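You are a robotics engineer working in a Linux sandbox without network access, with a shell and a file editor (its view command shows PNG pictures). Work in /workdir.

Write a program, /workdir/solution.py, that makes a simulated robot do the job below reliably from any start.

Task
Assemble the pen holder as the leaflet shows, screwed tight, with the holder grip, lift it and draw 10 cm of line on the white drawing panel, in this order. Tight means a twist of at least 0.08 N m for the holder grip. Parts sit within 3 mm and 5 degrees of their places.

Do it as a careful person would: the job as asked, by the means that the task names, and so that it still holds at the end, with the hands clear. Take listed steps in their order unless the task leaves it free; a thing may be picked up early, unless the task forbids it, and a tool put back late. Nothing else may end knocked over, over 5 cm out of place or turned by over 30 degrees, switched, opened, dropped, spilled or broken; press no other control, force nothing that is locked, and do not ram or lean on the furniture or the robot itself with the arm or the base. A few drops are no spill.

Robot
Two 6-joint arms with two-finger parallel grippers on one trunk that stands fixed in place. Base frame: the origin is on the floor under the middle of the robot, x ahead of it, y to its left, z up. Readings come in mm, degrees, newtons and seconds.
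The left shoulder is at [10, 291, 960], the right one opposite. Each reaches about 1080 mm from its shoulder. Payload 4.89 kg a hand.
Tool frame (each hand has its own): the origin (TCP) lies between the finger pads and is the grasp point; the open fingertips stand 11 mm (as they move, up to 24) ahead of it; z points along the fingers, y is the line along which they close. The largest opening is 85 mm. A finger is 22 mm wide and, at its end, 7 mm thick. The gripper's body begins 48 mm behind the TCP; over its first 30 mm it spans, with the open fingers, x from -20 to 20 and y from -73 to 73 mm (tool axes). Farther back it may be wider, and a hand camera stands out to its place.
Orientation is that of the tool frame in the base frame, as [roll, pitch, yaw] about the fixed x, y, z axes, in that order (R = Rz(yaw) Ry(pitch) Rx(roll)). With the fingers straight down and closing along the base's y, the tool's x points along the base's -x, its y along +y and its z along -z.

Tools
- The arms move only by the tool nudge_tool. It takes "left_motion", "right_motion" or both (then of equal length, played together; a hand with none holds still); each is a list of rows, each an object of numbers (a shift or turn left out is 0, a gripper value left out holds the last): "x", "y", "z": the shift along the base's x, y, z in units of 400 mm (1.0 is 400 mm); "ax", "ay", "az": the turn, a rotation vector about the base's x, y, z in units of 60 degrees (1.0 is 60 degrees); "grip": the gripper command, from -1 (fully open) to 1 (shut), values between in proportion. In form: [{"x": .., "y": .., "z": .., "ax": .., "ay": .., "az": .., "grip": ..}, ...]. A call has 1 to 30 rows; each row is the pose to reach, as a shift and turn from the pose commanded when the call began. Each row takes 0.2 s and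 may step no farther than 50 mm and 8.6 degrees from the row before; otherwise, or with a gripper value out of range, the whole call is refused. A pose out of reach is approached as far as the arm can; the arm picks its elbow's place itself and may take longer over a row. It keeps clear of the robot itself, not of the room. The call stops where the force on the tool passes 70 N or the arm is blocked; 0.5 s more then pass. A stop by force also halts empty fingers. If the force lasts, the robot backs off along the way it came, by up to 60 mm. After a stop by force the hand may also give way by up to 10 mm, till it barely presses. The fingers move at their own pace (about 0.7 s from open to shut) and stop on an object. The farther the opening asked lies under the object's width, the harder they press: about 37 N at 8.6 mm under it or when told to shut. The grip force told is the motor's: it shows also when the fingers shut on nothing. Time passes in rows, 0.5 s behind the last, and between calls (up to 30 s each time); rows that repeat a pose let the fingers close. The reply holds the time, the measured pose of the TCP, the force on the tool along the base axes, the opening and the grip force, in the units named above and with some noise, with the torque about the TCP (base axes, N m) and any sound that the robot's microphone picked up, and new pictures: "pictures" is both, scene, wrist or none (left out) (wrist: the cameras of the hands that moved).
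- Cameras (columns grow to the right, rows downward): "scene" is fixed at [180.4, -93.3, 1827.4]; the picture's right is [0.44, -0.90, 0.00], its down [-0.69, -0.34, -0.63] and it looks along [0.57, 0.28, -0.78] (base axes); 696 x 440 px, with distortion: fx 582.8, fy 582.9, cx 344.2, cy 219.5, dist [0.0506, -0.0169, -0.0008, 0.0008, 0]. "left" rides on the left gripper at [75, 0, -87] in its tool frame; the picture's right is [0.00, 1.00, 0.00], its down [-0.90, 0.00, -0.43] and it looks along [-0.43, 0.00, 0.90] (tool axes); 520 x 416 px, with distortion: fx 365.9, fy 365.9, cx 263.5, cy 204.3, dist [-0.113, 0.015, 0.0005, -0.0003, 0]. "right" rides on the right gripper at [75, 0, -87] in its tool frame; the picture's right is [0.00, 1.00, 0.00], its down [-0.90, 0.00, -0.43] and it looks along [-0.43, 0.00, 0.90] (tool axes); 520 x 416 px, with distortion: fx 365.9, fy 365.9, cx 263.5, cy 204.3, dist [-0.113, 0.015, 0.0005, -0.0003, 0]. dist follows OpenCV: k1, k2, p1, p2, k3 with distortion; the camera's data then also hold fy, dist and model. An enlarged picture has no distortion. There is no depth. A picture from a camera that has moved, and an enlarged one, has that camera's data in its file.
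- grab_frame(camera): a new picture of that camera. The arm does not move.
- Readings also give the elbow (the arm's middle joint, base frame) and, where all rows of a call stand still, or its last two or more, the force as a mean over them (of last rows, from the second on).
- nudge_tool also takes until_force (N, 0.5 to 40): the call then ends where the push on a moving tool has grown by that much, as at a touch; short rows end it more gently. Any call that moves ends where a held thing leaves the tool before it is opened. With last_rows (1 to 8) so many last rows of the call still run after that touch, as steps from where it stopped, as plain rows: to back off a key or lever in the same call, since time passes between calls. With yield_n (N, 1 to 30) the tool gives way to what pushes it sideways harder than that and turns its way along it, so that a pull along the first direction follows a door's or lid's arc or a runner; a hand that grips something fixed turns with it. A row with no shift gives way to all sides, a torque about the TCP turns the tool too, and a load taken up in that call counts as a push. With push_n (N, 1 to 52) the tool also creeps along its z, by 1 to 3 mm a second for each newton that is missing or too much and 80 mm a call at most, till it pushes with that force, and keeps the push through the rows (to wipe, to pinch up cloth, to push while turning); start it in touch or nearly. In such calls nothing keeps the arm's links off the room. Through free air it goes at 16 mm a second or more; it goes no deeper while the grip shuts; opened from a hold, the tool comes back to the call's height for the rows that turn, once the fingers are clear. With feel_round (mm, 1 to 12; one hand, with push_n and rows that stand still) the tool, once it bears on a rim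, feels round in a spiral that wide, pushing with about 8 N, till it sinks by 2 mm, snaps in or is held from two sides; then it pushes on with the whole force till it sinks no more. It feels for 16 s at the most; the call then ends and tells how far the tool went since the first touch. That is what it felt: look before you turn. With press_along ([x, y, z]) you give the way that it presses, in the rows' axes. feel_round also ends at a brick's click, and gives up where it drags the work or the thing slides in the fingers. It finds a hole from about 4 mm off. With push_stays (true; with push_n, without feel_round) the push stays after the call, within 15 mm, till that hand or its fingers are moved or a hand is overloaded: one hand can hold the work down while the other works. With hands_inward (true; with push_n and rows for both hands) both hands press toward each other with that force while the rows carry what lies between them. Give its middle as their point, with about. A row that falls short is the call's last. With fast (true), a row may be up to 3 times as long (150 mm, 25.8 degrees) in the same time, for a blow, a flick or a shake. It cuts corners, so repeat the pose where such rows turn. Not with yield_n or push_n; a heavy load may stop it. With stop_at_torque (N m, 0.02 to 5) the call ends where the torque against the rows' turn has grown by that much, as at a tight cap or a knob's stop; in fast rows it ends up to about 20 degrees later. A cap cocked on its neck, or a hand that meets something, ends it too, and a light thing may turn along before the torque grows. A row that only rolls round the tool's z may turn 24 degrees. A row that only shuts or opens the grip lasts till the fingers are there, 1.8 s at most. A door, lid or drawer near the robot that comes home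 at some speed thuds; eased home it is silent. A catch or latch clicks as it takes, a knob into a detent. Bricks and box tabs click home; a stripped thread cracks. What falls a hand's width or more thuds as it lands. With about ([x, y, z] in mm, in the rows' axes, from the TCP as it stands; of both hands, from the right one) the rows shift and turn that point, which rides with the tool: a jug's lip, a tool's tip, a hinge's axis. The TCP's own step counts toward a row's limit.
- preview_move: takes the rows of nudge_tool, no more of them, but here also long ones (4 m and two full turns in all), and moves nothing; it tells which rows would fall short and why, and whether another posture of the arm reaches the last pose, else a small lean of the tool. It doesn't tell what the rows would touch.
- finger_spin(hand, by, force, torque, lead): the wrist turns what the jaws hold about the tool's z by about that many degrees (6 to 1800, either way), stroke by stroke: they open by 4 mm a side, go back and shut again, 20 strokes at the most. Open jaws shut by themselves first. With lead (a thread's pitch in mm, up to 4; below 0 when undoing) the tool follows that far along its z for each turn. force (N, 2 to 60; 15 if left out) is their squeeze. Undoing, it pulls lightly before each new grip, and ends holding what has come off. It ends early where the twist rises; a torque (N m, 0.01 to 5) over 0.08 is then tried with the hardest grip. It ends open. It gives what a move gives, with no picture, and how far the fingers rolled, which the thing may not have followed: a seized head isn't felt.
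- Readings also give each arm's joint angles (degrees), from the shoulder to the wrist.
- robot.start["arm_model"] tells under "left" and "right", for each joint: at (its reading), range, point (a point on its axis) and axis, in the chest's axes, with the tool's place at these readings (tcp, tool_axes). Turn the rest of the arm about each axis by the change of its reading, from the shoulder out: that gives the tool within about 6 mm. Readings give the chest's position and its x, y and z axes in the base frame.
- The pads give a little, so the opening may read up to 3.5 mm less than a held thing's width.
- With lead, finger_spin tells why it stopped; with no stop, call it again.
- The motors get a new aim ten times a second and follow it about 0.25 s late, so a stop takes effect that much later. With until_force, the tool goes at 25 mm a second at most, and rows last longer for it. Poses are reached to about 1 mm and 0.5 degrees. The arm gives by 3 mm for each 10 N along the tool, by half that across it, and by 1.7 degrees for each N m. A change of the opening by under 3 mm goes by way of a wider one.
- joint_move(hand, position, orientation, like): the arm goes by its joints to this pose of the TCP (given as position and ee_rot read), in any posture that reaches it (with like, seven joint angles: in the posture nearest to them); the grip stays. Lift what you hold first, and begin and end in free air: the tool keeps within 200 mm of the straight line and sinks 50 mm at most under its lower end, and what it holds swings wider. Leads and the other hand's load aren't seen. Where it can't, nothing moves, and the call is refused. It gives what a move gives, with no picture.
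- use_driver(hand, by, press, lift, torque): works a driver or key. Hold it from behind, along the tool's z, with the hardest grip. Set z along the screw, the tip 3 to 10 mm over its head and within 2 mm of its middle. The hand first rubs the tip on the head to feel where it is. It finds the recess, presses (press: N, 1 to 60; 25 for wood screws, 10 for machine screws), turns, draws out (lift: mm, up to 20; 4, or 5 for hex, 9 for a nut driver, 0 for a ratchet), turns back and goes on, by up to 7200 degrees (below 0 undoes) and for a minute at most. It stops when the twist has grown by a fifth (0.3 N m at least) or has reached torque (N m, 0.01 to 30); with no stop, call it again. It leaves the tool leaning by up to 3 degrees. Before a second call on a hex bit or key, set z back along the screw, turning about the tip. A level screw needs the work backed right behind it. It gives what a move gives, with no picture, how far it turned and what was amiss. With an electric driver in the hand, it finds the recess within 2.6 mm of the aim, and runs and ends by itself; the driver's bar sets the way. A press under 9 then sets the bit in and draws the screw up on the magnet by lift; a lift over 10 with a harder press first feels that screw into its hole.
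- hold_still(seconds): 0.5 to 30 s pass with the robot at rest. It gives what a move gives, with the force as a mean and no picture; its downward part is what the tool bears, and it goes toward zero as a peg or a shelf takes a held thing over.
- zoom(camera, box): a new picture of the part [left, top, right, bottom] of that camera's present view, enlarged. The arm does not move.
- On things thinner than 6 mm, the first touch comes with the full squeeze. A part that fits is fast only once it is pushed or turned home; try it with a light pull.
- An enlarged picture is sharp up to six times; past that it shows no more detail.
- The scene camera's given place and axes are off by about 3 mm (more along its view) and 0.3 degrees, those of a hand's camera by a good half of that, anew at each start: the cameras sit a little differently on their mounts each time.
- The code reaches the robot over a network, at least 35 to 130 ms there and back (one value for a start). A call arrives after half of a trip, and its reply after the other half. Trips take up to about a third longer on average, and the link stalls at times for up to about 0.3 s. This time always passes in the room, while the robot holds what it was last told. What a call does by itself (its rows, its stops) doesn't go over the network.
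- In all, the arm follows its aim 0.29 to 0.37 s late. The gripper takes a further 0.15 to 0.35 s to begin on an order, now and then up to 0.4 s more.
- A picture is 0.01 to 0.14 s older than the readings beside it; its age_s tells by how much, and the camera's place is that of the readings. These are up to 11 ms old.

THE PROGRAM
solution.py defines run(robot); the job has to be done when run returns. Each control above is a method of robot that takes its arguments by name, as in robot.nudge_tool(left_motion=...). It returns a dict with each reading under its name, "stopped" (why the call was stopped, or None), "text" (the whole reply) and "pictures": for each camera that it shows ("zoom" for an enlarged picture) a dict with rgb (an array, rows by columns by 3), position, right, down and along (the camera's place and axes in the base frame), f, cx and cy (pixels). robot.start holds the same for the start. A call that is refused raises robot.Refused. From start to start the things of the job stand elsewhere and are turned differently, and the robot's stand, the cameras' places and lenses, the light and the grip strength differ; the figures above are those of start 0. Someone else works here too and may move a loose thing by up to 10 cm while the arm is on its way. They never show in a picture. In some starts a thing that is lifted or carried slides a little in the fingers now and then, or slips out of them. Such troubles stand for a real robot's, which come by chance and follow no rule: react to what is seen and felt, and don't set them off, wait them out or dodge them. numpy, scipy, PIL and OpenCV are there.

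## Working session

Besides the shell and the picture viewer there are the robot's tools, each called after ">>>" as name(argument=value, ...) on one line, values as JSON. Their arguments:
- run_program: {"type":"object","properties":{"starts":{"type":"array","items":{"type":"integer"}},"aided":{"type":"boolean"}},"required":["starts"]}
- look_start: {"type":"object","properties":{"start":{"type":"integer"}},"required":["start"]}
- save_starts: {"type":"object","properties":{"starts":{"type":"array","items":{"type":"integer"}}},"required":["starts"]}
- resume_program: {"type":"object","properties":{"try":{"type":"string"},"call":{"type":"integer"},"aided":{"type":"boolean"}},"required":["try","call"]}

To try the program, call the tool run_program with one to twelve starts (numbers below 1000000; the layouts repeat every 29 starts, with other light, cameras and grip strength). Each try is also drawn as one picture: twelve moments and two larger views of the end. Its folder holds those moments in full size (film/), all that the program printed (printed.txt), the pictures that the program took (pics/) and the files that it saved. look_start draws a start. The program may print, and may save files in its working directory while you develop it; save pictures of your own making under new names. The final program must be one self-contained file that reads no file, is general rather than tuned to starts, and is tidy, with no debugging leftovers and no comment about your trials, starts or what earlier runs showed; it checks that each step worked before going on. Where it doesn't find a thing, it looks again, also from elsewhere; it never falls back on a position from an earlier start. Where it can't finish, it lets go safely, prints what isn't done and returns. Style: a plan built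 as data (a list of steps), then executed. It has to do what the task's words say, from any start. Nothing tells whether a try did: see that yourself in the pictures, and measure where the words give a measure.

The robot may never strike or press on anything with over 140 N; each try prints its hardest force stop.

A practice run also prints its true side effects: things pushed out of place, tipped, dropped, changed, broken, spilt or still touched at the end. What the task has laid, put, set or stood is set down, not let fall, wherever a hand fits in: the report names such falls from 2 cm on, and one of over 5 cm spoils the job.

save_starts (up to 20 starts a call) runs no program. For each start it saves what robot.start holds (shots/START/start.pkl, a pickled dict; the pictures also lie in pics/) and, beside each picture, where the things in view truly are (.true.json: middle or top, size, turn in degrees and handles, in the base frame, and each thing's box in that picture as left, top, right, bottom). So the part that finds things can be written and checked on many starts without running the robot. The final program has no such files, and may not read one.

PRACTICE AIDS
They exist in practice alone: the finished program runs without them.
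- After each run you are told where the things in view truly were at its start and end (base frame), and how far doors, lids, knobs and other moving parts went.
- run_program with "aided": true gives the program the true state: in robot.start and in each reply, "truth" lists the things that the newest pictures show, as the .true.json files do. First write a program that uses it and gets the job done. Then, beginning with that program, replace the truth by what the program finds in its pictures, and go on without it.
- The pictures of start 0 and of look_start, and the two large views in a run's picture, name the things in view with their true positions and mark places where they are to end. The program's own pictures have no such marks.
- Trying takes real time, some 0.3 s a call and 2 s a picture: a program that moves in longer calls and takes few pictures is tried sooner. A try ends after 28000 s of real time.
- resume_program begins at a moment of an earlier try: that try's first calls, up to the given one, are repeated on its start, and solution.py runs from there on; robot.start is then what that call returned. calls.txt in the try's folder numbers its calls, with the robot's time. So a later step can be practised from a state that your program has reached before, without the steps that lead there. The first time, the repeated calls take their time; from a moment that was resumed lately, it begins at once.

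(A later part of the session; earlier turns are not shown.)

```bash
cd /workdir && wc -l src/*.py && ls runs | tail -10
```

```text
  106 src/10_head.py
  147 src/15_shapes.py
  153 src/20_arm.py
  165 src/30_vision.py
   85 src/35_find.py
  181 src/40_cell.py
  349 src/50_steps.py
   36 src/90_plan.py
 1222 total
014_start11
014_start12
014_start16
014_start17
014_start20
014_start22
014_start27
015_start7
016_start16
016_start7
```

```bash
cd /workdir && cat src/10_head.py src/15_shapes.py src/20_arm.py
```

```text
"""Assemble the pen holder, screw it tight, draw a line with it and put it back in its stand.

Lengths are in mm and angles in degrees. A pose is a pair (position, rotation matrix).
"""
import itertools
from dataclasses import dataclass, replace

import cv2
import numpy as np
from scipy.spatial.transform import Rotation

UP = np.array([0.0, 0.0, 1.0])
ORIGIN = (np.zeros(3), np.eye(3))

# The gripper and its camera (columns: the picture's right, down and along), in the tool frame.
FULL_OPENING = 85.0
CAMERA_AT = np.array([75.0, 0.0, -87.0])
CAMERA_AXES = np.array([[0.0, -0.9026, -0.4305], [1.0, 0.0, 0.0], [0.0, -0.4305, 0.9026]])

# Heights over the table.
PANEL_HEIGHT = 5.0
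BOARD_HEIGHT = 22.0
MOUTH_HEIGHT = 156.0

# Ways to hold a part and the finished holder: the fingers' tilt from its axis, how far their tips pass the axis, and a cost.
GRASPS = ([(35, 0, 0), (25, 0, 4), (45, 0, 8), (85, 4.3, 20)], [(0, 0, 0), (20, 0, 8), (35, 0, 16), (55, 2, 25), (80, 6, 35)])
JAW_ROOM = 10.0
HOVER = 60.0

THREAD_PITCH = 1.5
TIGHT = 0.18
LINE_LENGTH = 125.0

# Hue and saturation of the materials, each as (lowest, highest, softness).
COLOURS = {
    "blue": ((208, 238, 10), (0.45, 2, 0.2)),
    "purple": ((255, 300, 10), (0.3, 2, 0.2)),
    "orange": ((18, 37, 6), (0.54, 2, 0.12)),
    "brass": ((32, 62, 5), (0.48, 2, 0.1)),
    "wood": ((23, 42, 6), (0.2, 0.48, 0.1)),
    "white": ((-99, 999, 1), (-1, 0.2, 0.1)),
}
COLOUR_WEIGHT = 0.5


class Failed(Exception):
    """A step could not be done."""


class Mishap(Failed):
    """Something went amiss that a new attempt may put right."""


# ---------------------------------------------------------------- geometry

def turn(axis, degrees):
    return Rotation.from_euler(axis, degrees, degrees=True).as_matrix()


def unit(v):
    return v / (np.linalg.norm(v, axis=-1, keepdims=True) + 1e-12)


def bearing(v):
    return np.degrees(np.arctan2(v[1], v[0]))


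def angle_between(a, b):
    return np.degrees(np.arctan2(np.linalg.norm(np.cross(a, b)), a @ b))


def swing(a, b, share=1.0):
    """The shortest rotation from direction a toward direction b."""
    return Rotation.from_rotvec(unit(np.cross(a, b)) * np.radians(angle_between(a, b)) * share).as_matrix()


def lean(heading, tilt, camera_up=True):
    """Tool orientation: fingers tilted from straight down toward a heading, closing level."""
    return turn("z", heading) @ turn("y", -tilt) @ np.diag([1.0, -1.0, -1.0] if camera_up else [-1.0, 1.0, -1.0])


def compose(a, b):
    return a[0] + a[1] @ b[0], a[1] @ b[1]


def inverse(a):
    return -a[1].T @ a[0], a[1].T


def placed(pose, points):
    return pose[0] + points @ pose[1].T


def raised(pose, height):
    return pose[0] + height * UP, pose[1]


def grid(*axes):
    return np.stack(np.meshgrid(*axes, indexing="ij"), -1).reshape(-1, len(axes))


def fingertip(opening):
    """How far the fingertips stand ahead of the TCP."""
    return float(np.interp(opening, [0, 12, 25, 45, 65, 85], [24.0, 23.8, 23.2, 21.0, 17.2, 11.0]))



# ---------------------------------------------------------------- shapes

def outside(*excesses):
    """Signed distance from a shape, given by how much a point passes each of its limits."""
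    excess = np.stack(excesses)
    return np.linalg.norm(np.maximum(excess, 0), axis=0) + np.minimum(excess.max(0), 0)


@dataclass(frozen=True)
class Round:
    """A cylinder or tube along z."""
    radius: float
    low: float
    high: float
    colour: str = None
    bore: float = 0.0
    bevel: float = 0.0
    at: tuple = (0.0, 0.0)

    def distance(self, points):
        r, z = np.hypot(points[..., 0] - self.at[0], points[..., 1] - self.at[1]), points[..., 2]
        radial = np.maximum(r - self.radius, self.bore - r) if self.bore else r - self.radius
        return outside(radial, np.maximum(self.low - z, z - self.high))

    def on(self, radius, angle, z):
        return np.stack(np.broadcast_arrays(self.at[0] + radius * np.cos(angle), self.at[1] + radius * np.sin(angle), z), -1)

    def edges(self, eye):
        """Polylines of its rims and of its two flanks as an eye sees them."""
        rims = {(self.radius, self.low + self.bevel), (self.radius, self.high - self.bevel)}
        rims |= {(r, z) for r in (self.radius - self.bevel, self.bore) for z in (self.low, self.high) if r}
        toward = eye[:2] - self.at
        flank = np.arccos(min(self.radius / (np.linalg.norm(toward) + 1e-9), 1))
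        return ([self.on(r, np.linspace(0, 2 * np.pi, 25), z) for r, z in sorted(rims)]
                + [self.on(self.radius, np.radians(bearing(toward)) + sign * flank, np.linspace(self.low, self.high, 11))
                   for sign in (1, -1)])

    def skin(self):
        """Points on its surface, with outward normals as long as the area that each stands for."""
        angle, share = grid(np.arange(12) * np.pi / 6, [0.2, 0.5, 0.8]).T
        side = self.on(self.radius, angle, self.low + share * (self.high - self.low))
        radial = np.stack([np.cos(angle), np.sin(angle), 0 * angle], -1) * 2 * np.pi * self.radius * (self.high - self.low)
        ends = [self.on(self.bore + share * (self.radius - self.bore), angle, z) for z in (self.low, self.high)]
        axial = np.tile(UP * np.pi * (self.radius ** 2 - self.bore ** 2), (len(angle), 1))
        return np.vstack([side, *ends]), np.vstack([radial, -axial, axial]) / len(angle)


@dataclass(frozen=True)
class Block:
    """A box."""
    half: tuple
    low: float
    high: float
    colour: str = None
    at: tuple = (0.0, 0.0)

    @property
    def centre(self):
        return np.array([*self.at, (self.low + self.high) / 2])

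    @property
    def reach(self):
        return np.array([*self.half, (self.high - self.low) / 2])

    def distance(self, points):
        return outside(*np.moveaxis(np.abs(points - self.centre) - self.reach, -1, 0))

    def edges(self, eye):
        return [self.centre + self.reach * np.roll(grid(np.linspace(-1, 1, 11), [a], [b]), axis, 1)
                for axis in range(3) for a in (-1, 1) for b in (-1, 1)]

    def skin(self):
        spots = np.linspace(-0.75, 0.75, 4)
        faces = [(axis, sign) for axis in range(3) for sign in (-1, 1)]
        points = [self.centre + self.reach * np.roll(grid([sign], spots, spots), axis, 1) for axis, sign in faces]
        normals = [np.tile(np.eye(3)[axis] * sign * self.reach.prod() / self.reach[axis] / 4, (16, 1)) for axis, sign in faces]
        return np.vstack(points), np.vstack(normals)


@dataclass(frozen=True)
class Body:
    """Round and boxy pieces that stand together at a pose."""
    pieces: tuple
    pose: tuple

    def distance(self, points):
        local = (points - self.pose[0]) @ self.pose[1]
        return np.min([piece.distance(local) for piece in self.pieces], 0)


def gripper(opening):
    """The gripper with its camera, in the tool frame."""
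    tip, gap = fingertip(opening), opening / 2
    finger = [(11.0, 0.0, 7.5, -38.0, 0.0), (7.5, 7.5, 15.0, -38.0, -5.0), (13.0, 2.0, 28.0, -70.0, -40.0)]
    return (*(Block((wide, (outer - inner) / 2), tip + low, tip + high, at=(0.0, sign * (gap + (inner + outer) / 2)))
              for wide, inner, outer, low, high in finger for sign in (1, -1)),
            Block((20.0, 68.0), -78.0, -48.0), Block((38.0, 60.0), -150.0, -78.0))


OPEN_PADS = tuple(Block((10.8, (outer - inner) / 2), -26.0, 11.1, at=(0.0, sign * (inner + outer) / 2))
                  for inner, outer in ((42.6, 44.3), (44.3, 49.1)) for sign in (1, -1))
CAMERA = Block((30.0, 25.0), -120.0, -90.0, at=(70.0, 0.0))

# About the barrel's mouth: the barrel, its stand, and the cell's table, front posts and wire frames.
BARREL = (Round(8.3, -10, 0, bore=6.6, bevel=0.6), Round(9.0, -82, -10, "blue", bore=6.6))
STAND = (Block((45, 55), -MOUTH_HEIGHT, -140), Round(19, -140, -82))
FIXTURES = (Block((999, 999), -999, -MOUTH_HEIGHT), Round(50, -999, 999, at=(-110, -520)),
            Round(50, -999, 999, at=(-110, 670)), Round(80, -999, 125, at=(0, 500)))

# About the middles of their top faces.
BOARD = (Block((65, 65), -BOARD_HEIGHT, 0, "wood"),
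         Round(11.3, 0, 42, "white", bore=7.0, at=(32, 32)), Round(2.2, 0, 8, "white", at=(32, -32)),
         Block((10, 10), 0, 4, at=(-32, 32)), Round(7.0, 0, 6, "white", at=(-32, -32)))
PANEL = (Block((85, 135), -0.5, 0, "white"), Block((106, 157), -PANEL_HEIGHT, -0.5))


@dataclass(frozen=True)
class Part:
    """A loose part. Its origin is its foot, which comes to sit `seat` mm over the barrel's mouth; the fingers take its top `bite` mm."""
    name: str
    pieces: tuple
    colour: str
    length: float
    width: float
    bite: float
    seat: float
    square: bool = False
    reversible: bool = False

    @property
    def middle(self):
        return UP * self.length / 2

    def turned(self, pose, rotation):
        """The pose after a turn about the part's own middle."""
        return compose(pose, (self.middle - rotation @ self.middle, rotation))


REFILL = Part("refill", (Round(1.0, 0, 5), Round(2.2, 5, 15), Round(3.5, 15, 22), Round(6, 22, 84, "purple"),
                         Round(6, 84, 90, "white"), Round(6, 90, 100, "purple", bevel=0.5)), "purple", 100, 12, 13, -135)
SPACER = Part("spacer", (Round(6, 0, 16, "white", bore=3.0, bevel=0.6),), "white", 16, 12, 6.5, -35, reversible=True)
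WEIGHT = Part("weight", (Round(6, 0, 24, "brass", bevel=0.8),), "brass", 24, 12, 9, -19, reversible=True)
GRIP = Part("grip", (Block((12.5, 12.5), 0, 25, "orange"),), "orange", 25, 25, 12, -5.3, square=True)
HOLDER = Part("holder", (Round(1.0, 0, 5), Round(6, 13, 20), Round(8.5, 20, 41, "blue"), Round(9, 53, 125, "blue"),
                         Block((12.5, 12.5), 125, 150, "orange")), "blue", 150, 25, 18, -135, square=True)

# ---------------------------------------------------------------- arms

class Kinematics:
    """Closed-form inverse kinematics of one arm, elbow up and wrist outward."""

    def __init__(self, model, chest):
        points, axes = np.array(model["point"]) + chest, np.array(model["axis"])
        across = axes[1]

        def span(a, b):
            return np.linalg.norm(np.cross(points[b] - points[a], across))

        self.base, self.sense, self.range = points[0], axes[0][2], np.array(model["range"])
        self.offset = (points[5] - points[0]) @ across
        self.upper, self.fore = span(1, 3), span(3, 4)
        self.wrist = (points[6] - points[5]) @ np.cross(across, UP)
        self.hand = points[5][2] - model["tcp"][2] - chest[2]

    def solve(self, pose):
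        """Joint angles, the reach to spare, and the arm's corner points from the elbow to the TCP."""
        p, R = pose
        flange = p - self.hand * R[:, 2]
        w = flange - self.base
        yaw = np.arctan2(w[1], w[0]) - np.arcsin(np.clip(self.offset / np.hypot(w[0], w[1]), -1, 1))
        out, across = np.array([np.cos(yaw), np.sin(yaw), 0]), np.array([-np.sin(yaw), np.cos(yaw), 0])
        link = unit(np.cross(R[:, 2], across))
        u, v = (w - self.wrist * link) @ out, (w - self.wrist * link)[2]
        bend = np.arccos(np.clip((u * u + v * v - self.upper ** 2 - self.fore ** 2) / (2 * self.upper * self.fore), -1, 1))
        lift = np.arctan2(u, v) - np.arctan2(self.fore * np.sin(bend), self.upper + self.fore * np.cos(bend))
        joints = np.degrees([self.sense * yaw, lift, 0, bend, lift + bend + np.arctan2(link[2], link @ out),
                             np.arccos(self.sense * R[:, 2] @ across),
                             -self.sense * np.arctan2(-R[:, 1] @ link, -R[:, 0] @ link)])
        corners = np.array([self.base + self.upper * (np.sin(lift) * out + np.cos(lift) * UP),
                            self.base + u * out + v * UP, flange - self.wrist * link, flange, p])
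        return joints, self.upper + self.fore - np.hypot(u, v), corners


class Arm:
    """One arm: its commanded pose, its readings, its moves and its camera."""

    def __init__(self, robot, side, readings):
        self.robot, self.side, self.readings = robot, side, readings
        self.kinematics = Kinematics(readings["arm_model"][side], np.array(readings["chest position"]))
        self.lens = readings["pictures"][side]
        self.mount, self.balance = (CAMERA_AT, CAMERA_AXES), np.ones(3)
        self.aim, self.hold, self.taken_from = self.pose, None, None

    @property
    def pose(self):
        return (np.array(self.readings[self.side + "_position"], float),
                Rotation.from_euler("xyz", self.readings[self.side + "_ee_rot"], degrees=True).as_matrix())

    @property
    def opening(self):
        return self.readings[self.side + "_grip_width"]

    @property
    def force(self):
        return np.array(self.readings[self.side + "_wrist_force"])

    @property
    def torque(self):
        return np.array(self.readings[self.side + "_wrist_torque"])

    @property
    def hand(self):
        return Body(gripper(self.opening), self.pose)

    def roll(self, pose):
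        return self.kinematics.solve(pose)[0][6]

    def heading_to(self, point):
        return bearing(point - self.kinematics.base)

    def follow(self, poses, opening=None, **options):
        """Run through the poses, one a row. True if the last one was reached with no stop."""
        for first in range(0, len(poses), 30):
            part, rows = poses[first:first + 30], []
            for p, R in part:
                spin = Rotation.from_matrix(R @ self.aim[1].T).as_rotvec(degrees=True)
                row = dict(zip(("x", "y", "z", "ax", "ay", "az"), map(float, [*(p - self.aim[0]) / 400, *spin / 60])))
                if opening is not None:
                    row["grip"] = float(np.clip(1 - 2 * opening / FULL_OPENING, -1, 1))
                rows.append(row)
            self.readings.update(self.robot.nudge_tool(**{self.side + "_motion": rows}, **options))
            arrived = not self.readings["stopped"] and np.linalg.norm(self.pose[0] - part[-1][0]) < 8
            self.aim = part[-1] if arrived else self.pose
            if self.hold and not self.hold.fits(self.opening):
                raise Mishap(f"the {self.hold.part.name} has slipped out of the fingers")
            if not arrived:
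                return False
        return True

    def line(self, start, goal, step=40.0):
        """Poses along a straight line, with the wrist rolling the way that its joint allows."""
        (p0, R0), (p1, R1) = start, goal
        roll0, roll1 = self.roll(start), self.roll(goal)
        count = int(np.ceil(max(np.linalg.norm(p1 - p0) / step, 1)))
        while True:
            poses = [start]
            for share in np.arange(1, count + 1) / count:
                p, R = p0 + share * (p1 - p0), swing(R0[:, 2], R1[:, 2], share) @ R0
                lag = roll0 + share * (roll1 - roll0) - self.roll((p, R))
                poses.append((p, R @ turn("z", self.kinematics.sense * lag)))
            widest = max(Rotation.from_matrix(b[1] @ a[1].T).magnitude() for a, b in zip(poses, poses[1:]))
            if np.degrees(widest) < 8.3:
                return poses[1:]
            count = int(np.ceil(count * np.degrees(widest) / 8.0))

    def move(self, goal, step=40.0, rest=0, **options):
        return self.follow(self.line(self.aim, goal, step) + [goal] * rest, **options)

    def settle(self, goal, within=0.45, tries=6):
        """Go to a pose and work off the joints' sticking until the hand stands right over it."""
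        bias = np.zeros(3)
        for _ in range(tries):
            if not self.move((goal[0] + bias, goal[1]), rest=1):
                return False
            error = self.pose[0] - goal[0]
            if np.hypot(error[0], error[1]) < within and abs(error[2]) < 1.0:
                break
            bias -= 0.6 * error
        return True

    def grip(self, opening):
        self.follow([self.aim], opening=opening)

    def look(self, point=None, reach=None):
        """A sharp picture of all that the hand's camera sees, or of so many mm round a point."""
        size = np.array(self.lens["rgb"].shape[1::-1])
        camera, half, middle = compose(self.pose, self.mount), size / 2, size / 2
        if point is not None:
            local = (point - camera[0]) @ camera[1]
            slope = local[:2] / local[2]
            middle = slope * (1 + self.lens["dist"][0] * slope @ slope) * self.lens["f"] + [self.lens["cx"], self.lens["cy"]]
            half = half * np.clip(reach * self.lens["f"] / local[2] / half[1], 1 / 6, 1)
            middle = np.clip(middle, half, size - half)
        reply = self.robot.zoom(camera=self.side, box=[int(round(v)) for v in (*(middle - half), *(middle + half))])
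        self.readings.update(reply)
        return View(reply["pictures"]["zoom"], compose(self.pose, self.mount), self.hand, self.balance)

    def calibrate(self):
        """Learn the camera's true seat from the open fingers in its picture, and its colour cast from the grey table."""
        view = self.look()
        view.hand = Body(view.hand.pieces[-1:], view.hand.pose)
        pads = fit(Body(OPEN_PADS, view.hand.pose), [view], [2, 2, 3, 0.1, 0.1, 0.1], (view.camera[0], view.hand.pose[1]))
        if pads.edge < 0.45:
            raise Mishap(f"the {self.side} camera does not show its fingers")
        self.mount = compose(inverse(pads.body.pose), view.camera)
        lit = view.rgb[(view.rgb.max(2) < 245) & (view.rgb.min(2) > 40)]
        self.balance = np.median(lit[:, 1:2] / lit, 0)
```

```bash
cd /workdir && cat src/30_vision.py src/35_find.py src/40_cell.py
```

```text
# ---------------------------------------------------------------- vision

def band(values, low, high, soft):
    return np.clip((values - low) / soft + 0.5, 0, 1) * np.clip((high - values) / soft + 0.5, 0, 1)


class View:
    """One enlarged picture, with the place of its camera and maps of its edges and colours."""

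    def __init__(self, picture, camera, hand, balance):
        self.camera, self.hand = camera, hand
        self.focal, self.middle = picture["f"], np.array([picture["cx"], picture["cy"]])
        self.rgb = picture["rgb"].astype(np.float32)
        self.hsv = cv2.cvtColor(cv2.GaussianBlur(self.rgb, (0, 0), 0.7) * np.float32(balance), cv2.COLOR_RGB2HSV)
        self.maps = {"edge": self.thin_edges(), "green": self.rgb[..., 1]}

    def thin_edges(self):
        """One pixel wide edges, each as its doubled normal direction, with weak ones counting less."""
        smooth = cv2.GaussianBlur(np.sqrt(self.rgb + 8) * 24, (0, 0), 1.0)
        dx, dy = (cv2.Sobel(smooth, -1, *order, scale=1 / 8) for order in ((1, 0), (0, 1)))
        doubled = np.dstack([(dx * dx - dy * dy).mean(2), 2 * (dx * dy).mean(2)])
        power = np.linalg.norm(doubled, axis=2)
        normal = np.arctan2(doubled[..., 1], doubled[..., 0]) / 2
        slope = [(8 * np.sqrt(power) * f(normal)).astype(np.int16) for f in (np.cos, np.sin)]
        ridge = cv2.Canny(*slope, 6, 12, L2gradient=True) > 0
        return doubled * (ridge / (power + 6.0))[..., None]

    def map(self, name, blur=0.0):
        """The map of the edges or of a colour, blurred by so many pixels."""
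        if name not in self.maps:
            hue, saturation = COLOURS[name]
            self.maps[name] = band(self.hsv[..., 0], *hue) * band(self.hsv[..., 1], *saturation) * band(self.hsv[..., 2], 30, 999, 20)
        blur = 2 ** (round(2 * np.log2(max(blur, 0.9))) / 2)
        if (name, blur) not in self.maps:
            gain = blur * np.sqrt(2 * np.pi) if name == "edge" else 1
            self.maps[name, blur] = (cv2.GaussianBlur(self.maps[name], (0, 0), blur) * gain).astype(np.float32)
        return self.maps[name, blur]

    def pixels(self, points):
        local = (points - self.camera[0]) @ self.camera[1]
        return local[..., :2] / np.maximum(local[..., 2:], 1) * self.focal + self.middle

    def scale(self, point):
        """Pixels to a millimetre at a point."""
        return self.focal / max((point - self.camera[0]) @ self.camera[1][:, 2], 1)

    def sample(self, name, points, blur=0.0):
        """A map's values at a two-dimensional array of points."""
        return cv2.remap(self.map(name, blur), self.pixels(points).astype(np.float32), None, cv2.INTER_LINEAR)

    def shows(self, points, bodies=()):
        """Which points lie in the picture, with neither the hand nor one of the bodies before them."""
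        pixels = self.pixels(points)
        shown = ((pixels > 2) & (pixels < np.array(self.rgb.shape[1::-1]) - 3)).all(-1)
        sight = self.camera[0] - points[shown, None]
        near = points[shown, None] + unit(sight) * np.r_[0.8, 1.6, 2.5:40:2.5, 40:100:5.0][:, None]
        far = self.camera[0] - unit(sight) * np.minimum(np.arange(50, 130, 5.0)[:, None], np.linalg.norm(sight, axis=-1, keepdims=True) - 1)
        clear = self.hand.distance(far).min(1, initial=1) > -0.25
        for body in (self.hand, *bodies):
            clear &= body.distance(near).min(1, initial=1) > -0.25
        shown[shown] = clear
        return shown


class Outline:
    """What some views should show of a body; it rates poses near the body's own."""

    def __init__(self, body, views, hiders=()):
        self.body, self.edges, self.patches = body, [], []
        p, R = body.pose
        for view in views:
            eye = (view.camera[0] - p) @ R
            lines = [line for piece in body.pieces for line in piece.edges(eye)]
            points, steps = np.vstack([(l[1:] + l[:-1]) / 2 for l in lines]), np.vstack([np.diff(l, axis=0) for l in lines])
            shown = view.shows(p + points @ R.T, [body, *hiders])
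            points, steps = points[shown], steps[shown]
            run = view.pixels(p + (points + steps / 2) @ R.T) - view.pixels(p + (points - steps / 2) @ R.T)
            doubled = 2 * np.arctan2(run[:, 0], -run[:, 1])
            if len(points):
                self.edges.append((view, points, np.stack([np.cos(doubled), np.sin(doubled)], -1),
                                   np.linalg.norm(run, axis=1) / view.scale(p)))
            for piece in body.pieces:
                if piece.colour:
                    points, normals = piece.skin()
                    areas = (normals * unit(eye - points)).sum(1)
                    points, areas = points[areas > 0], areas[areas > 0]
                    shown = view.shows(p + points @ R.T, [body, *hiders])
                    if shown.any():
                        self.patches.append((view, points[shown], piece.colour, areas[shown]))
        self.length = sum(lengths.sum() for *_, lengths in self.edges)
        self.area = sum(areas.sum() for *_, areas in self.patches)

    def rate(self, positions, rotations, blur):
        """For each pose, the share of its edges that are found and the share of its surface that has the right colour."""
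        edge, colour = np.zeros((2, len(positions)))
        for view, points, normals, lengths in self.edges:
            found = view.sample("edge", positions[:, None] + points @ rotations.swapaxes(-1, -2), blur * view.scale(self.body.pose[0]))
            edge += np.clip((found * normals).sum(-1), -0.3, 1.0) @ lengths
        for view, points, name, areas in self.patches:
            colour += view.sample(name, positions[:, None] + points @ rotations.swapaxes(-1, -2), blur * view.scale(self.body.pose[0]) / 2) @ areas
        return edge / (self.length + 15), colour / (self.area + 20)


@dataclass
class Match:
    """A body as fitted to pictures, with the shares of its edges and of its colour that were found."""
    body: Body
    edge: float
    colour: float

    @property
    def merit(self):
        return self.edge + COLOUR_WEIGHT * self.colour


def fit(body, views, spread, pivot=None, hiders=(), blurs=(2.0, 1.0, 0.5, 0.25)):
    """Move a body till it matches the views, by about so many mm along and degrees about the pivot's axes."""
    pivot = pivot or (body.pose[0], np.eye(3))
    offset, attitude = compose(inverse(pivot), body.pose)
    spread, random = np.array(spread, float), np.random.default_rng(0)
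    mean, covariance = np.zeros(6), np.eye(6)

    def poses(draws):
        turns = Rotation.from_rotvec(draws[:, 3:] * spread[3:], degrees=True).as_matrix()
        return pivot[0] + (draws[:, :3] * spread[:3] + turns @ offset) @ pivot[1].T, pivot[1] @ turns @ attitude

    for blur in blurs:
        outline = Outline(body, views, hiders)
        for _ in range(4):
            draws = random.multivariate_normal(mean, covariance, 240)
            edge, colour = outline.rate(*poses(draws), blur)
            best = draws[np.argsort(edge + COLOUR_WEIGHT * colour - 0.004 * (draws ** 2).sum(1))[-24:]]
            covariance = 0.8 * (best - mean).T @ (best - mean) / len(best) + 0.2 * covariance
            mean = best.mean(0)
        positions, rotations = poses(mean[None])
        body = replace(body, pose=(positions[0], rotations[0]))
    edge, colour = Outline(body, views, hiders).rate(positions, rotations, 0.5)
    return Match(body, edge[0], colour[0])


def search(pieces, middle, colour, attitudes, spots, views, blur, keep=4):
    """The most likely poses of a body that has its middle at one of the spots."""
    tint = [np.concatenate([view.sample(colour, batch[None], 3 * blur * view.scale(spots.mean(0)))[0]
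                            for batch in np.array_split(spots, len(spots) // 20000 + 1)]) for view in views]
    spots = spots[(np.min(tint, 0) > 0.05) & (np.mean(tint, 0) > 0.2)]
    tiles, found = np.unique(np.floor(spots / (45 * blur)), axis=0, return_inverse=True)[1].ravel(), []
    for tile in np.unique(tiles):
        here = []
        for R in attitudes:
            positions = spots[tiles == tile] - R @ middle
            edge, tone = Outline(Body(pieces, (positions.mean(0), R)), views).rate(positions, R[None], blur)
            best = np.argmax(edge + COLOUR_WEIGHT * tone)
            here.append(Match(Body(pieces, (positions[best], R)), edge[best], tone[best]))
        found += sorted(here, key=lambda match: -match.merit)[:4]
    return [match.body for match in sorted(found, key=lambda match: -match.merit)[:keep]]


def best_of(matches):
    return max(matches, key=lambda match: match.merit, default=Match(None, 0.0, 0.0))


def around(point, reach, step):
    return point + grid(np.arange(-reach, reach + 1, step), np.arange(-reach, reach + 1, step), [0.0])


# ---------------------------------------------------------------- finding things

def find_barrel(views):
    spots = grid(np.arange(450, 1000, 4.0), np.arange(-350, 450, 4.0), np.arange(900, 1080, 8.0))
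    bodies = search(BARREL, -45 * UP, "blue", [np.eye(3)], spots, views, 3.0)
    return best_of(fit(body, views, [3, 3, 8, 0, 0, 0], blurs=(3, 1.5, 1)) for body in bodies)


def find_slab(pieces, yaws, views, near, reach):
    """The best match for a flat thing that lies at the height of a point and within reach of it."""
    bodies = search(pieces, 0 * UP, pieces[0].colour, [turn("z", yaw) for yaw in yaws], around(near, reach, 5.0), views, 5.0)
    return best_of(fit(body, views, [5, 5, 0, 0, 0, 5], blurs=(4, 2, 1)) for body in bodies)


def find_board(views, near, reach):
    slab = find_slab(BOARD[:1], range(0, 90, 10), views, near, reach)
    return best_of(fit(Body(BOARD, compose(slab.body.pose, (0 * UP, turn("z", yaw)))), views, [1.5, 1.5, 0, 0, 0, 1], blurs=(1, 0.5))
                   for yaw in range(0, 360, 90) if slab.body)


def refine(part, pose, views, hiders=()):
    """Fit a part as it rests, or as tipped out of that if it matches clearly better so."""
    wide = max(1.0, part.length / 40)
    flat = fit(Body(part.pieces, pose), views, [2 * wide, 2 * wide, 0.5, 0, 0, 7], (placed(pose, part.middle), np.eye(3)),
               hiders, (1.5 * wide, 0.7 * wide, 0.35))
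    tipped = fit(flat.body, views, [1.5, 1.5, 3, 9, 9, 3], (placed(flat.body.pose, part.middle), np.eye(3)),
                 hiders, (1.5, 1.0, 0.7, 0.35))
    clearly = tipped.merit > flat.merit + 0.05 and angle_between(tipped.body.pose[1][:, 2], flat.body.pose[1][:, 2]) > 6
    return tipped if clearly else flat


def overlaps(body, others):
    """Whether a body would sink into one of the others."""
    points = placed(body.pose, np.vstack([piece.skin()[0] for piece in body.pieces]))
    return any((other.distance(points) < -1.0).mean() > 0.08 for other in others)


def find_part(part, views, floor, others):
    """Matches for a part that stands or lies on one of the floor's points beside the other bodies, best first."""
    standing = [turn("z", yaw) for yaw in range(0, 90 if part.square else 1, 15)]
    lying = [turn("z", yaw) @ turn("y", 90) for yaw in range(0, 180 if part.reversible else 360, 15)]
    rests = [(part.length / 2, standing), (part.width / 2, lying)]
    matches = []
    for height, attitudes in rests[:1] if part is GRIP else rests:
        bodies = search(part.pieces, part.middle, part.colour, attitudes, floor + height * UP, views, max(1.0, part.length / 30), 40)
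        bodies = [body for body in bodies if part is GRIP or not overlaps(body, others)]
        for k, body in enumerate(bodies):
            if len(matches) < 8 and all(np.linalg.norm(body.pose[0] - other.pose[0]) > 5 for other in bodies[:k]) and k < 12:
                matches.append(refine(part, body.pose, views, others))
    return sorted(matches, key=lambda match: -match.merit)


def screw_side_up(pose, views):
    """The grip's pose with z through the face that shows the screw head, or None if no view shows that face."""
    ring = Round(3, 0, 0).on(3.0, np.arange(12) * np.pi / 6, GRIP.length + 0.3)
    for rotation in [turn("x", angle) for angle in (0, 90, 180, 270)] + [turn("y", angle) for angle in (90, 270)]:
        turned = GRIP.turned(pose, rotation)
        points = placed(turned, ring)
        for view in views:
            facing = unit(view.camera[0] - points[0]) @ turned[1][:, 2]
            if facing > 0.4 and view.shows(points).all() and view.sample("white", points[None]).mean() > 0.4:
                return turned
    return None


def free_lane(panel, view):
    """The ends of a line along the panel that runs over the cleanest paper, as near to the robot as that allows."""
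    lanes = []
    for across, along in grid(np.arange(-60, 61, 15.0), np.arange(-50, 51, 25.0)):
        strip = grid(across + np.arange(-10, 10.1, 0.5), along + np.arange(-12, LINE_LENGTH + 12) - LINE_LENGTH / 2, [0.0])
        shade = view.sample("green", placed(panel.pose, strip)[None])[0]
        ends = placed(panel.pose, np.array([[across, along + sign * LINE_LENGTH / 2, 0] for sign in (-1, 1)]))
        lanes.append((np.sum(shade < 0.8 * np.median(shade)) + ends[0, 0] / 10 + abs(along + 30) / 10, ends[np.argsort(ends[:, 1])]))
    return min(lanes, key=lambda lane: lane[0])[1]


def drawn_length(ends, view):
    """The longest unbroken stretch of ink that a view shows near a line."""
    along = unit(ends[1] - ends[0])
    steps, aside = np.arange(-10, LINE_LENGTH + 10.0), np.arange(-9, 9.1, 0.25)
    shade = view.sample("green", ends[0] + steps[:, None, None] * along + aside[:, None] * np.cross(UP, along))
    inked = shade.min(1) < 0.85 * np.median(shade, 1)
    return max((len(list(run)) - 1 for ink, run in itertools.groupby(inked) if ink), default=0)


# ---------------------------------------------------------------- the cell

@dataclass
class Hold:
    """How a hand holds a part: the part's pose in the tool frame, and the hand's lean when the part is upright."""
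    part: Part
    pose: tuple
    tilt: float
    camera_up: bool

    def fits(self, opening):
        return self.part.width - 3.6 < opening < self.part.width + 2.5

    def hand_for(self, point, heading):
        """The hand's pose that stands the part upright on a point."""
        R = lean(heading, self.tilt, self.camera_up)
        R = swing(R @ self.pose[1][:, 2], UP) @ R
        return point - R @ self.pose[0], R


class Cell:
    """The two arms, what they have seen so far, and moves that keep clear of it."""

    def __init__(self, robot):
        readings = dict(robot.start)
        self.right, self.left = Arm(robot, "right", readings), Arm(robot, "left", readings)
        self.homes = {self.right: (np.array([480.0, -150, 1270]), lean(15, 25, False)),
                      self.left: (np.array([480.0, 200, 1270]), lean(-15, 25, False))}
        self.fixtures = self.barrel = self.board = self.grip = self.lane = None
        self.waiting, self.loose = [REFILL, GRIP, WEIGHT, SPACER], {}

    @property
    def mouth(self):
        return self.barrel.pose[0]

    @property
    def table(self):
        return self.mouth[2] - MOUTH_HEIGHT

    def bodies(self, but=None):
        """All that is known to stand on the table."""
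        known = [self.board, Body(STAND, self.barrel.pose)] + ([] if but is HOLDER else [self.barrel])
        return known + [Body(part.pieces, pose) for part, pose in self.loose.items() if part is not but]

    def seat(self, part):
        return self.mouth + part.seat * UP

    def mounted(self):
        """What sticks out of the barrel's mouth."""
        return [] if WEIGHT in self.waiting else [Body(WEIGHT.pieces, (self.seat(WEIGHT), np.eye(3)))]

    def floor(self, near, reach, step):
        """Points of the table round a place, lifted onto the board where that covers them."""
        points = around(np.array([*near[:2], self.table]), reach, step)
        points[self.board.distance(points + UP) < 1.5, 2] += BOARD_HEIGHT
        return points

    def margin(self, arm, pose):
        """How many mm an arm has to spare at a pose, as to its reach, its joints, the fixtures and the other arm."""
        def links(corners):
            return np.vstack([np.linspace(*corners[:2], 6), corners[2], np.linspace(*corners[3:], 5)])

        other = self.left if arm is self.right else self.right
        joints, slack, corners = arm.kinematics.solve(pose)
        travel = np.delete(np.minimum(joints - arm.kinematics.range[:, 0], arm.kinematics.range[:, 1] - joints), 2)
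        points, radii = links(corners), np.array([75.0] * 6 + [60, 55, 60, 70, 60, 25])
        apart = np.linalg.norm(points[:, None] - links(other.kinematics.solve(other.aim)[2]), axis=2) - radii[:, None] - radii
        return min(slack - 15, 4 * (travel.min() - 2), 3 * (55 - abs(joints[5] - 90)), apart.min(),
                   (self.fixtures.distance(points) - radii)[:9].min())

    def travel(self, arm, goal):
        """Go to a pose by a way that passes over everything on the table."""
        hanging = np.vstack([block_corners(piece) for piece in (*gripper(arm.opening), CAMERA)]
                            + ([arm.hold.pose[0] - 8 * UP, arm.hold.pose[0] + 8 * UP] if arm.hold else []))
        drop = max(-(hanging @ R[2]).min() for _, R in arm.line(arm.aim, goal) + [arm.aim])
        level = self.mouth[2] + drop + (-65 if arm.hold and arm.hold.part is HOLDER else 30)
        start, end = (raised(pose, max(0.0, level - pose[0][2])) for pose in (arm.aim, goal))
        routes = []
        for stops in ([start, end], [start, raised(self.homes[arm], max(0.0, level - self.homes[arm][0][2])), end]):
            stops = [arm.aim, *stops, goal]
            routes.append([pose for a, b in zip(stops, stops[1:]) for pose in arm.line(a, b)])
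            if min(self.margin(arm, pose) for pose in routes[-1]) > -5:
                break
        route = max(routes, key=lambda poses: min(self.margin(arm, pose) for pose in poses))
        if not arm.follow(route + [goal]):
            raise Mishap(f"the {arm.side} arm was stopped on its way: {arm.readings['stopped']}")

    def park(self, arm):
        self.travel(arm, self.homes[arm])

    def look_at(self, arm, point, reach, side=0.0, distance=290.0):
        """Bring the camera over a point, so many degrees to one side of the arm's way there, and take a picture."""
        heading, options = arm.heading_to(point), []
        for back, yaw, camera_up in itertools.product((5, 15, 25, 35), (-45, -25, 10, 25, 45), (True, False)):
            sight = -turn("z", heading) @ turn("x", -side) @ turn("y", -back) @ UP
            R = lean(heading + yaw, 17, camera_up)
            R = swing(R @ CAMERA_AXES @ [0, -0.12, 1], sight) @ R
            pose = (point - distance * sight - R @ CAMERA_AT, R)
            cost = back + abs(arm.roll(pose) - arm.roll(arm.aim)) / 15 + 3 * max(0, 15 - self.margin(arm, pose))
            options.append((cost, pose))
        self.travel(arm, min(options, key=lambda option: option[0])[1])
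        return arm.look(point, reach)

    def watch_mouth(self, arm, heading):
        """Bring a camera to look at the barrel's mouth from the side, as nearly along a heading as it can."""
        options = []
        for off, rise in itertools.product((0, 10, -10, 20, -20, 35, -35), (8, 16)):
            R = lean(heading + off, 64.5 - rise, False)
            pose = (self.mouth + 5 * UP - R @ (260 * CAMERA_AXES[:, 2] + CAMERA_AT), R)
            options.append((abs(off) + rise + shortfall(self.margin(arm, pose), 10), pose))
        goal = min(options, key=lambda option: option[0])[1]
        if np.linalg.norm(goal[0] - arm.aim[0]) > 15:
            self.travel(arm, goal)

    def peer_in(self):
        """Pictures of the barrel's mouth from straight above and from the side."""
        heading = self.right.heading_to(self.mouth) + 10
        R = lean(heading, 35)
        if np.linalg.norm(self.left.aim[0] - self.mouth) > 230:
            self.watch_mouth(self.left, heading - 90)
        self.travel(self.right, (self.mouth + 195 * UP - R @ CAMERA_AT, R))
        return [self.right.look(self.mouth, 26), self.left.look(self.mouth + 5 * UP, 34)]

    def best_heading(self, arm, hold, points, headings=None):
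        """The heading at which an arm best stands a held part on each of the points, and what speaks against it."""
        direct = arm.heading_to(points[0])
        options = []
        for heading in direct + np.arange(-60, 61, 10) if headings is None else headings:
            margin = min(self.margin(arm, hold.hand_for(point, heading)) for point in points)
            options.append((abs((heading - direct + 170) % 360 - 180) / 5 + shortfall(margin, 15), heading))
        return min(options)[::-1]

    def plan_grasp(self, arm, part, pose, goals):
        """The best way to take a part that lies at a pose so that it can be stood on the goal points."""
        others = self.bodies(but=part)
        opening = part.width + JAW_ROOM
        points = np.vstack([block_points(piece) for piece in (*gripper(opening), CAMERA)])
        ends = [pose] + ([part.turned(pose, turn("y", 180))] if part.reversible else [])
        options = []
        for (tilt, beyond, dislike), camera_up in itertools.product(GRASPS[part is HOLDER], (True, False)):
            hand = lean(0, tilt, camera_up)
            tip = np.array([beyond, 0, part.length - part.bite + (11 if tilt > 60 else 0)])
            grasp = (tip - fingertip(part.width) * hand[:, 2], hand)
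            heading, cost = self.best_heading(arm, Hold(part, inverse(grasp), tilt, camera_up), goals)
            roll = arm.roll(Hold(part, inverse(grasp), tilt, camera_up).hand_for(goals[0], heading))
            cost += dislike + 15 * (camera_up == (part is HOLDER))
            for end, spin in itertools.product(ends, range(0, 360, 90 if part.square else 10)):
                spun = compose((0 * UP, turn("z", spin)), grasp)
                pick = compose(end, spun)
                if pick[1][2, 2] < -0.5 and placed(pick, points)[:, 2].min() > self.table:
                    margin = min(self.margin(arm, raised(pick, height)) for height in (0, HOVER, 150))
                    options.append((cost + shortfall(margin, 15) + abs(arm.roll(pick) - roll) / 15,
                                    pick, Hold(part, inverse(spun), tilt, camera_up), heading))
        best = (100.0, None, None, None)
        for cost, pick, hold, heading in sorted(options, key=lambda option: option[0]):
            if cost > best[0]:
                break
            swept = placed(pick, points) + np.array([0, 8, 16, 30, 45, 60, 90, 120])[:, None, None] * UP
            cost += shortfall(4 * min(body.distance(swept).min() for body in others), 16)
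            if cost < best[0]:
                best = (cost, pick, hold, heading)
        if best[1] is None:
            raise Mishap(f"no hand can get at the {part.name}")
        return best[1:]


def shortfall(margin, wanted):
    """The cost of having less room than wanted; forbidding where there is none."""
    return max(0.0, wanted - margin) * 2 + (100 if margin < 0 else 0)


def block_corners(block):
    return block.centre + block.reach * grid(*[[-1, 1]] * 3)


def block_points(block):
    """Points all over a box's faces."""
    shares = grid(*(np.linspace(-1, 1, int(np.clip(reach / 2.5, 1, 7)) + 1) for reach in block.reach))
    return block.centre + block.reach * shares[np.abs(shares).max(1) == 1]
```

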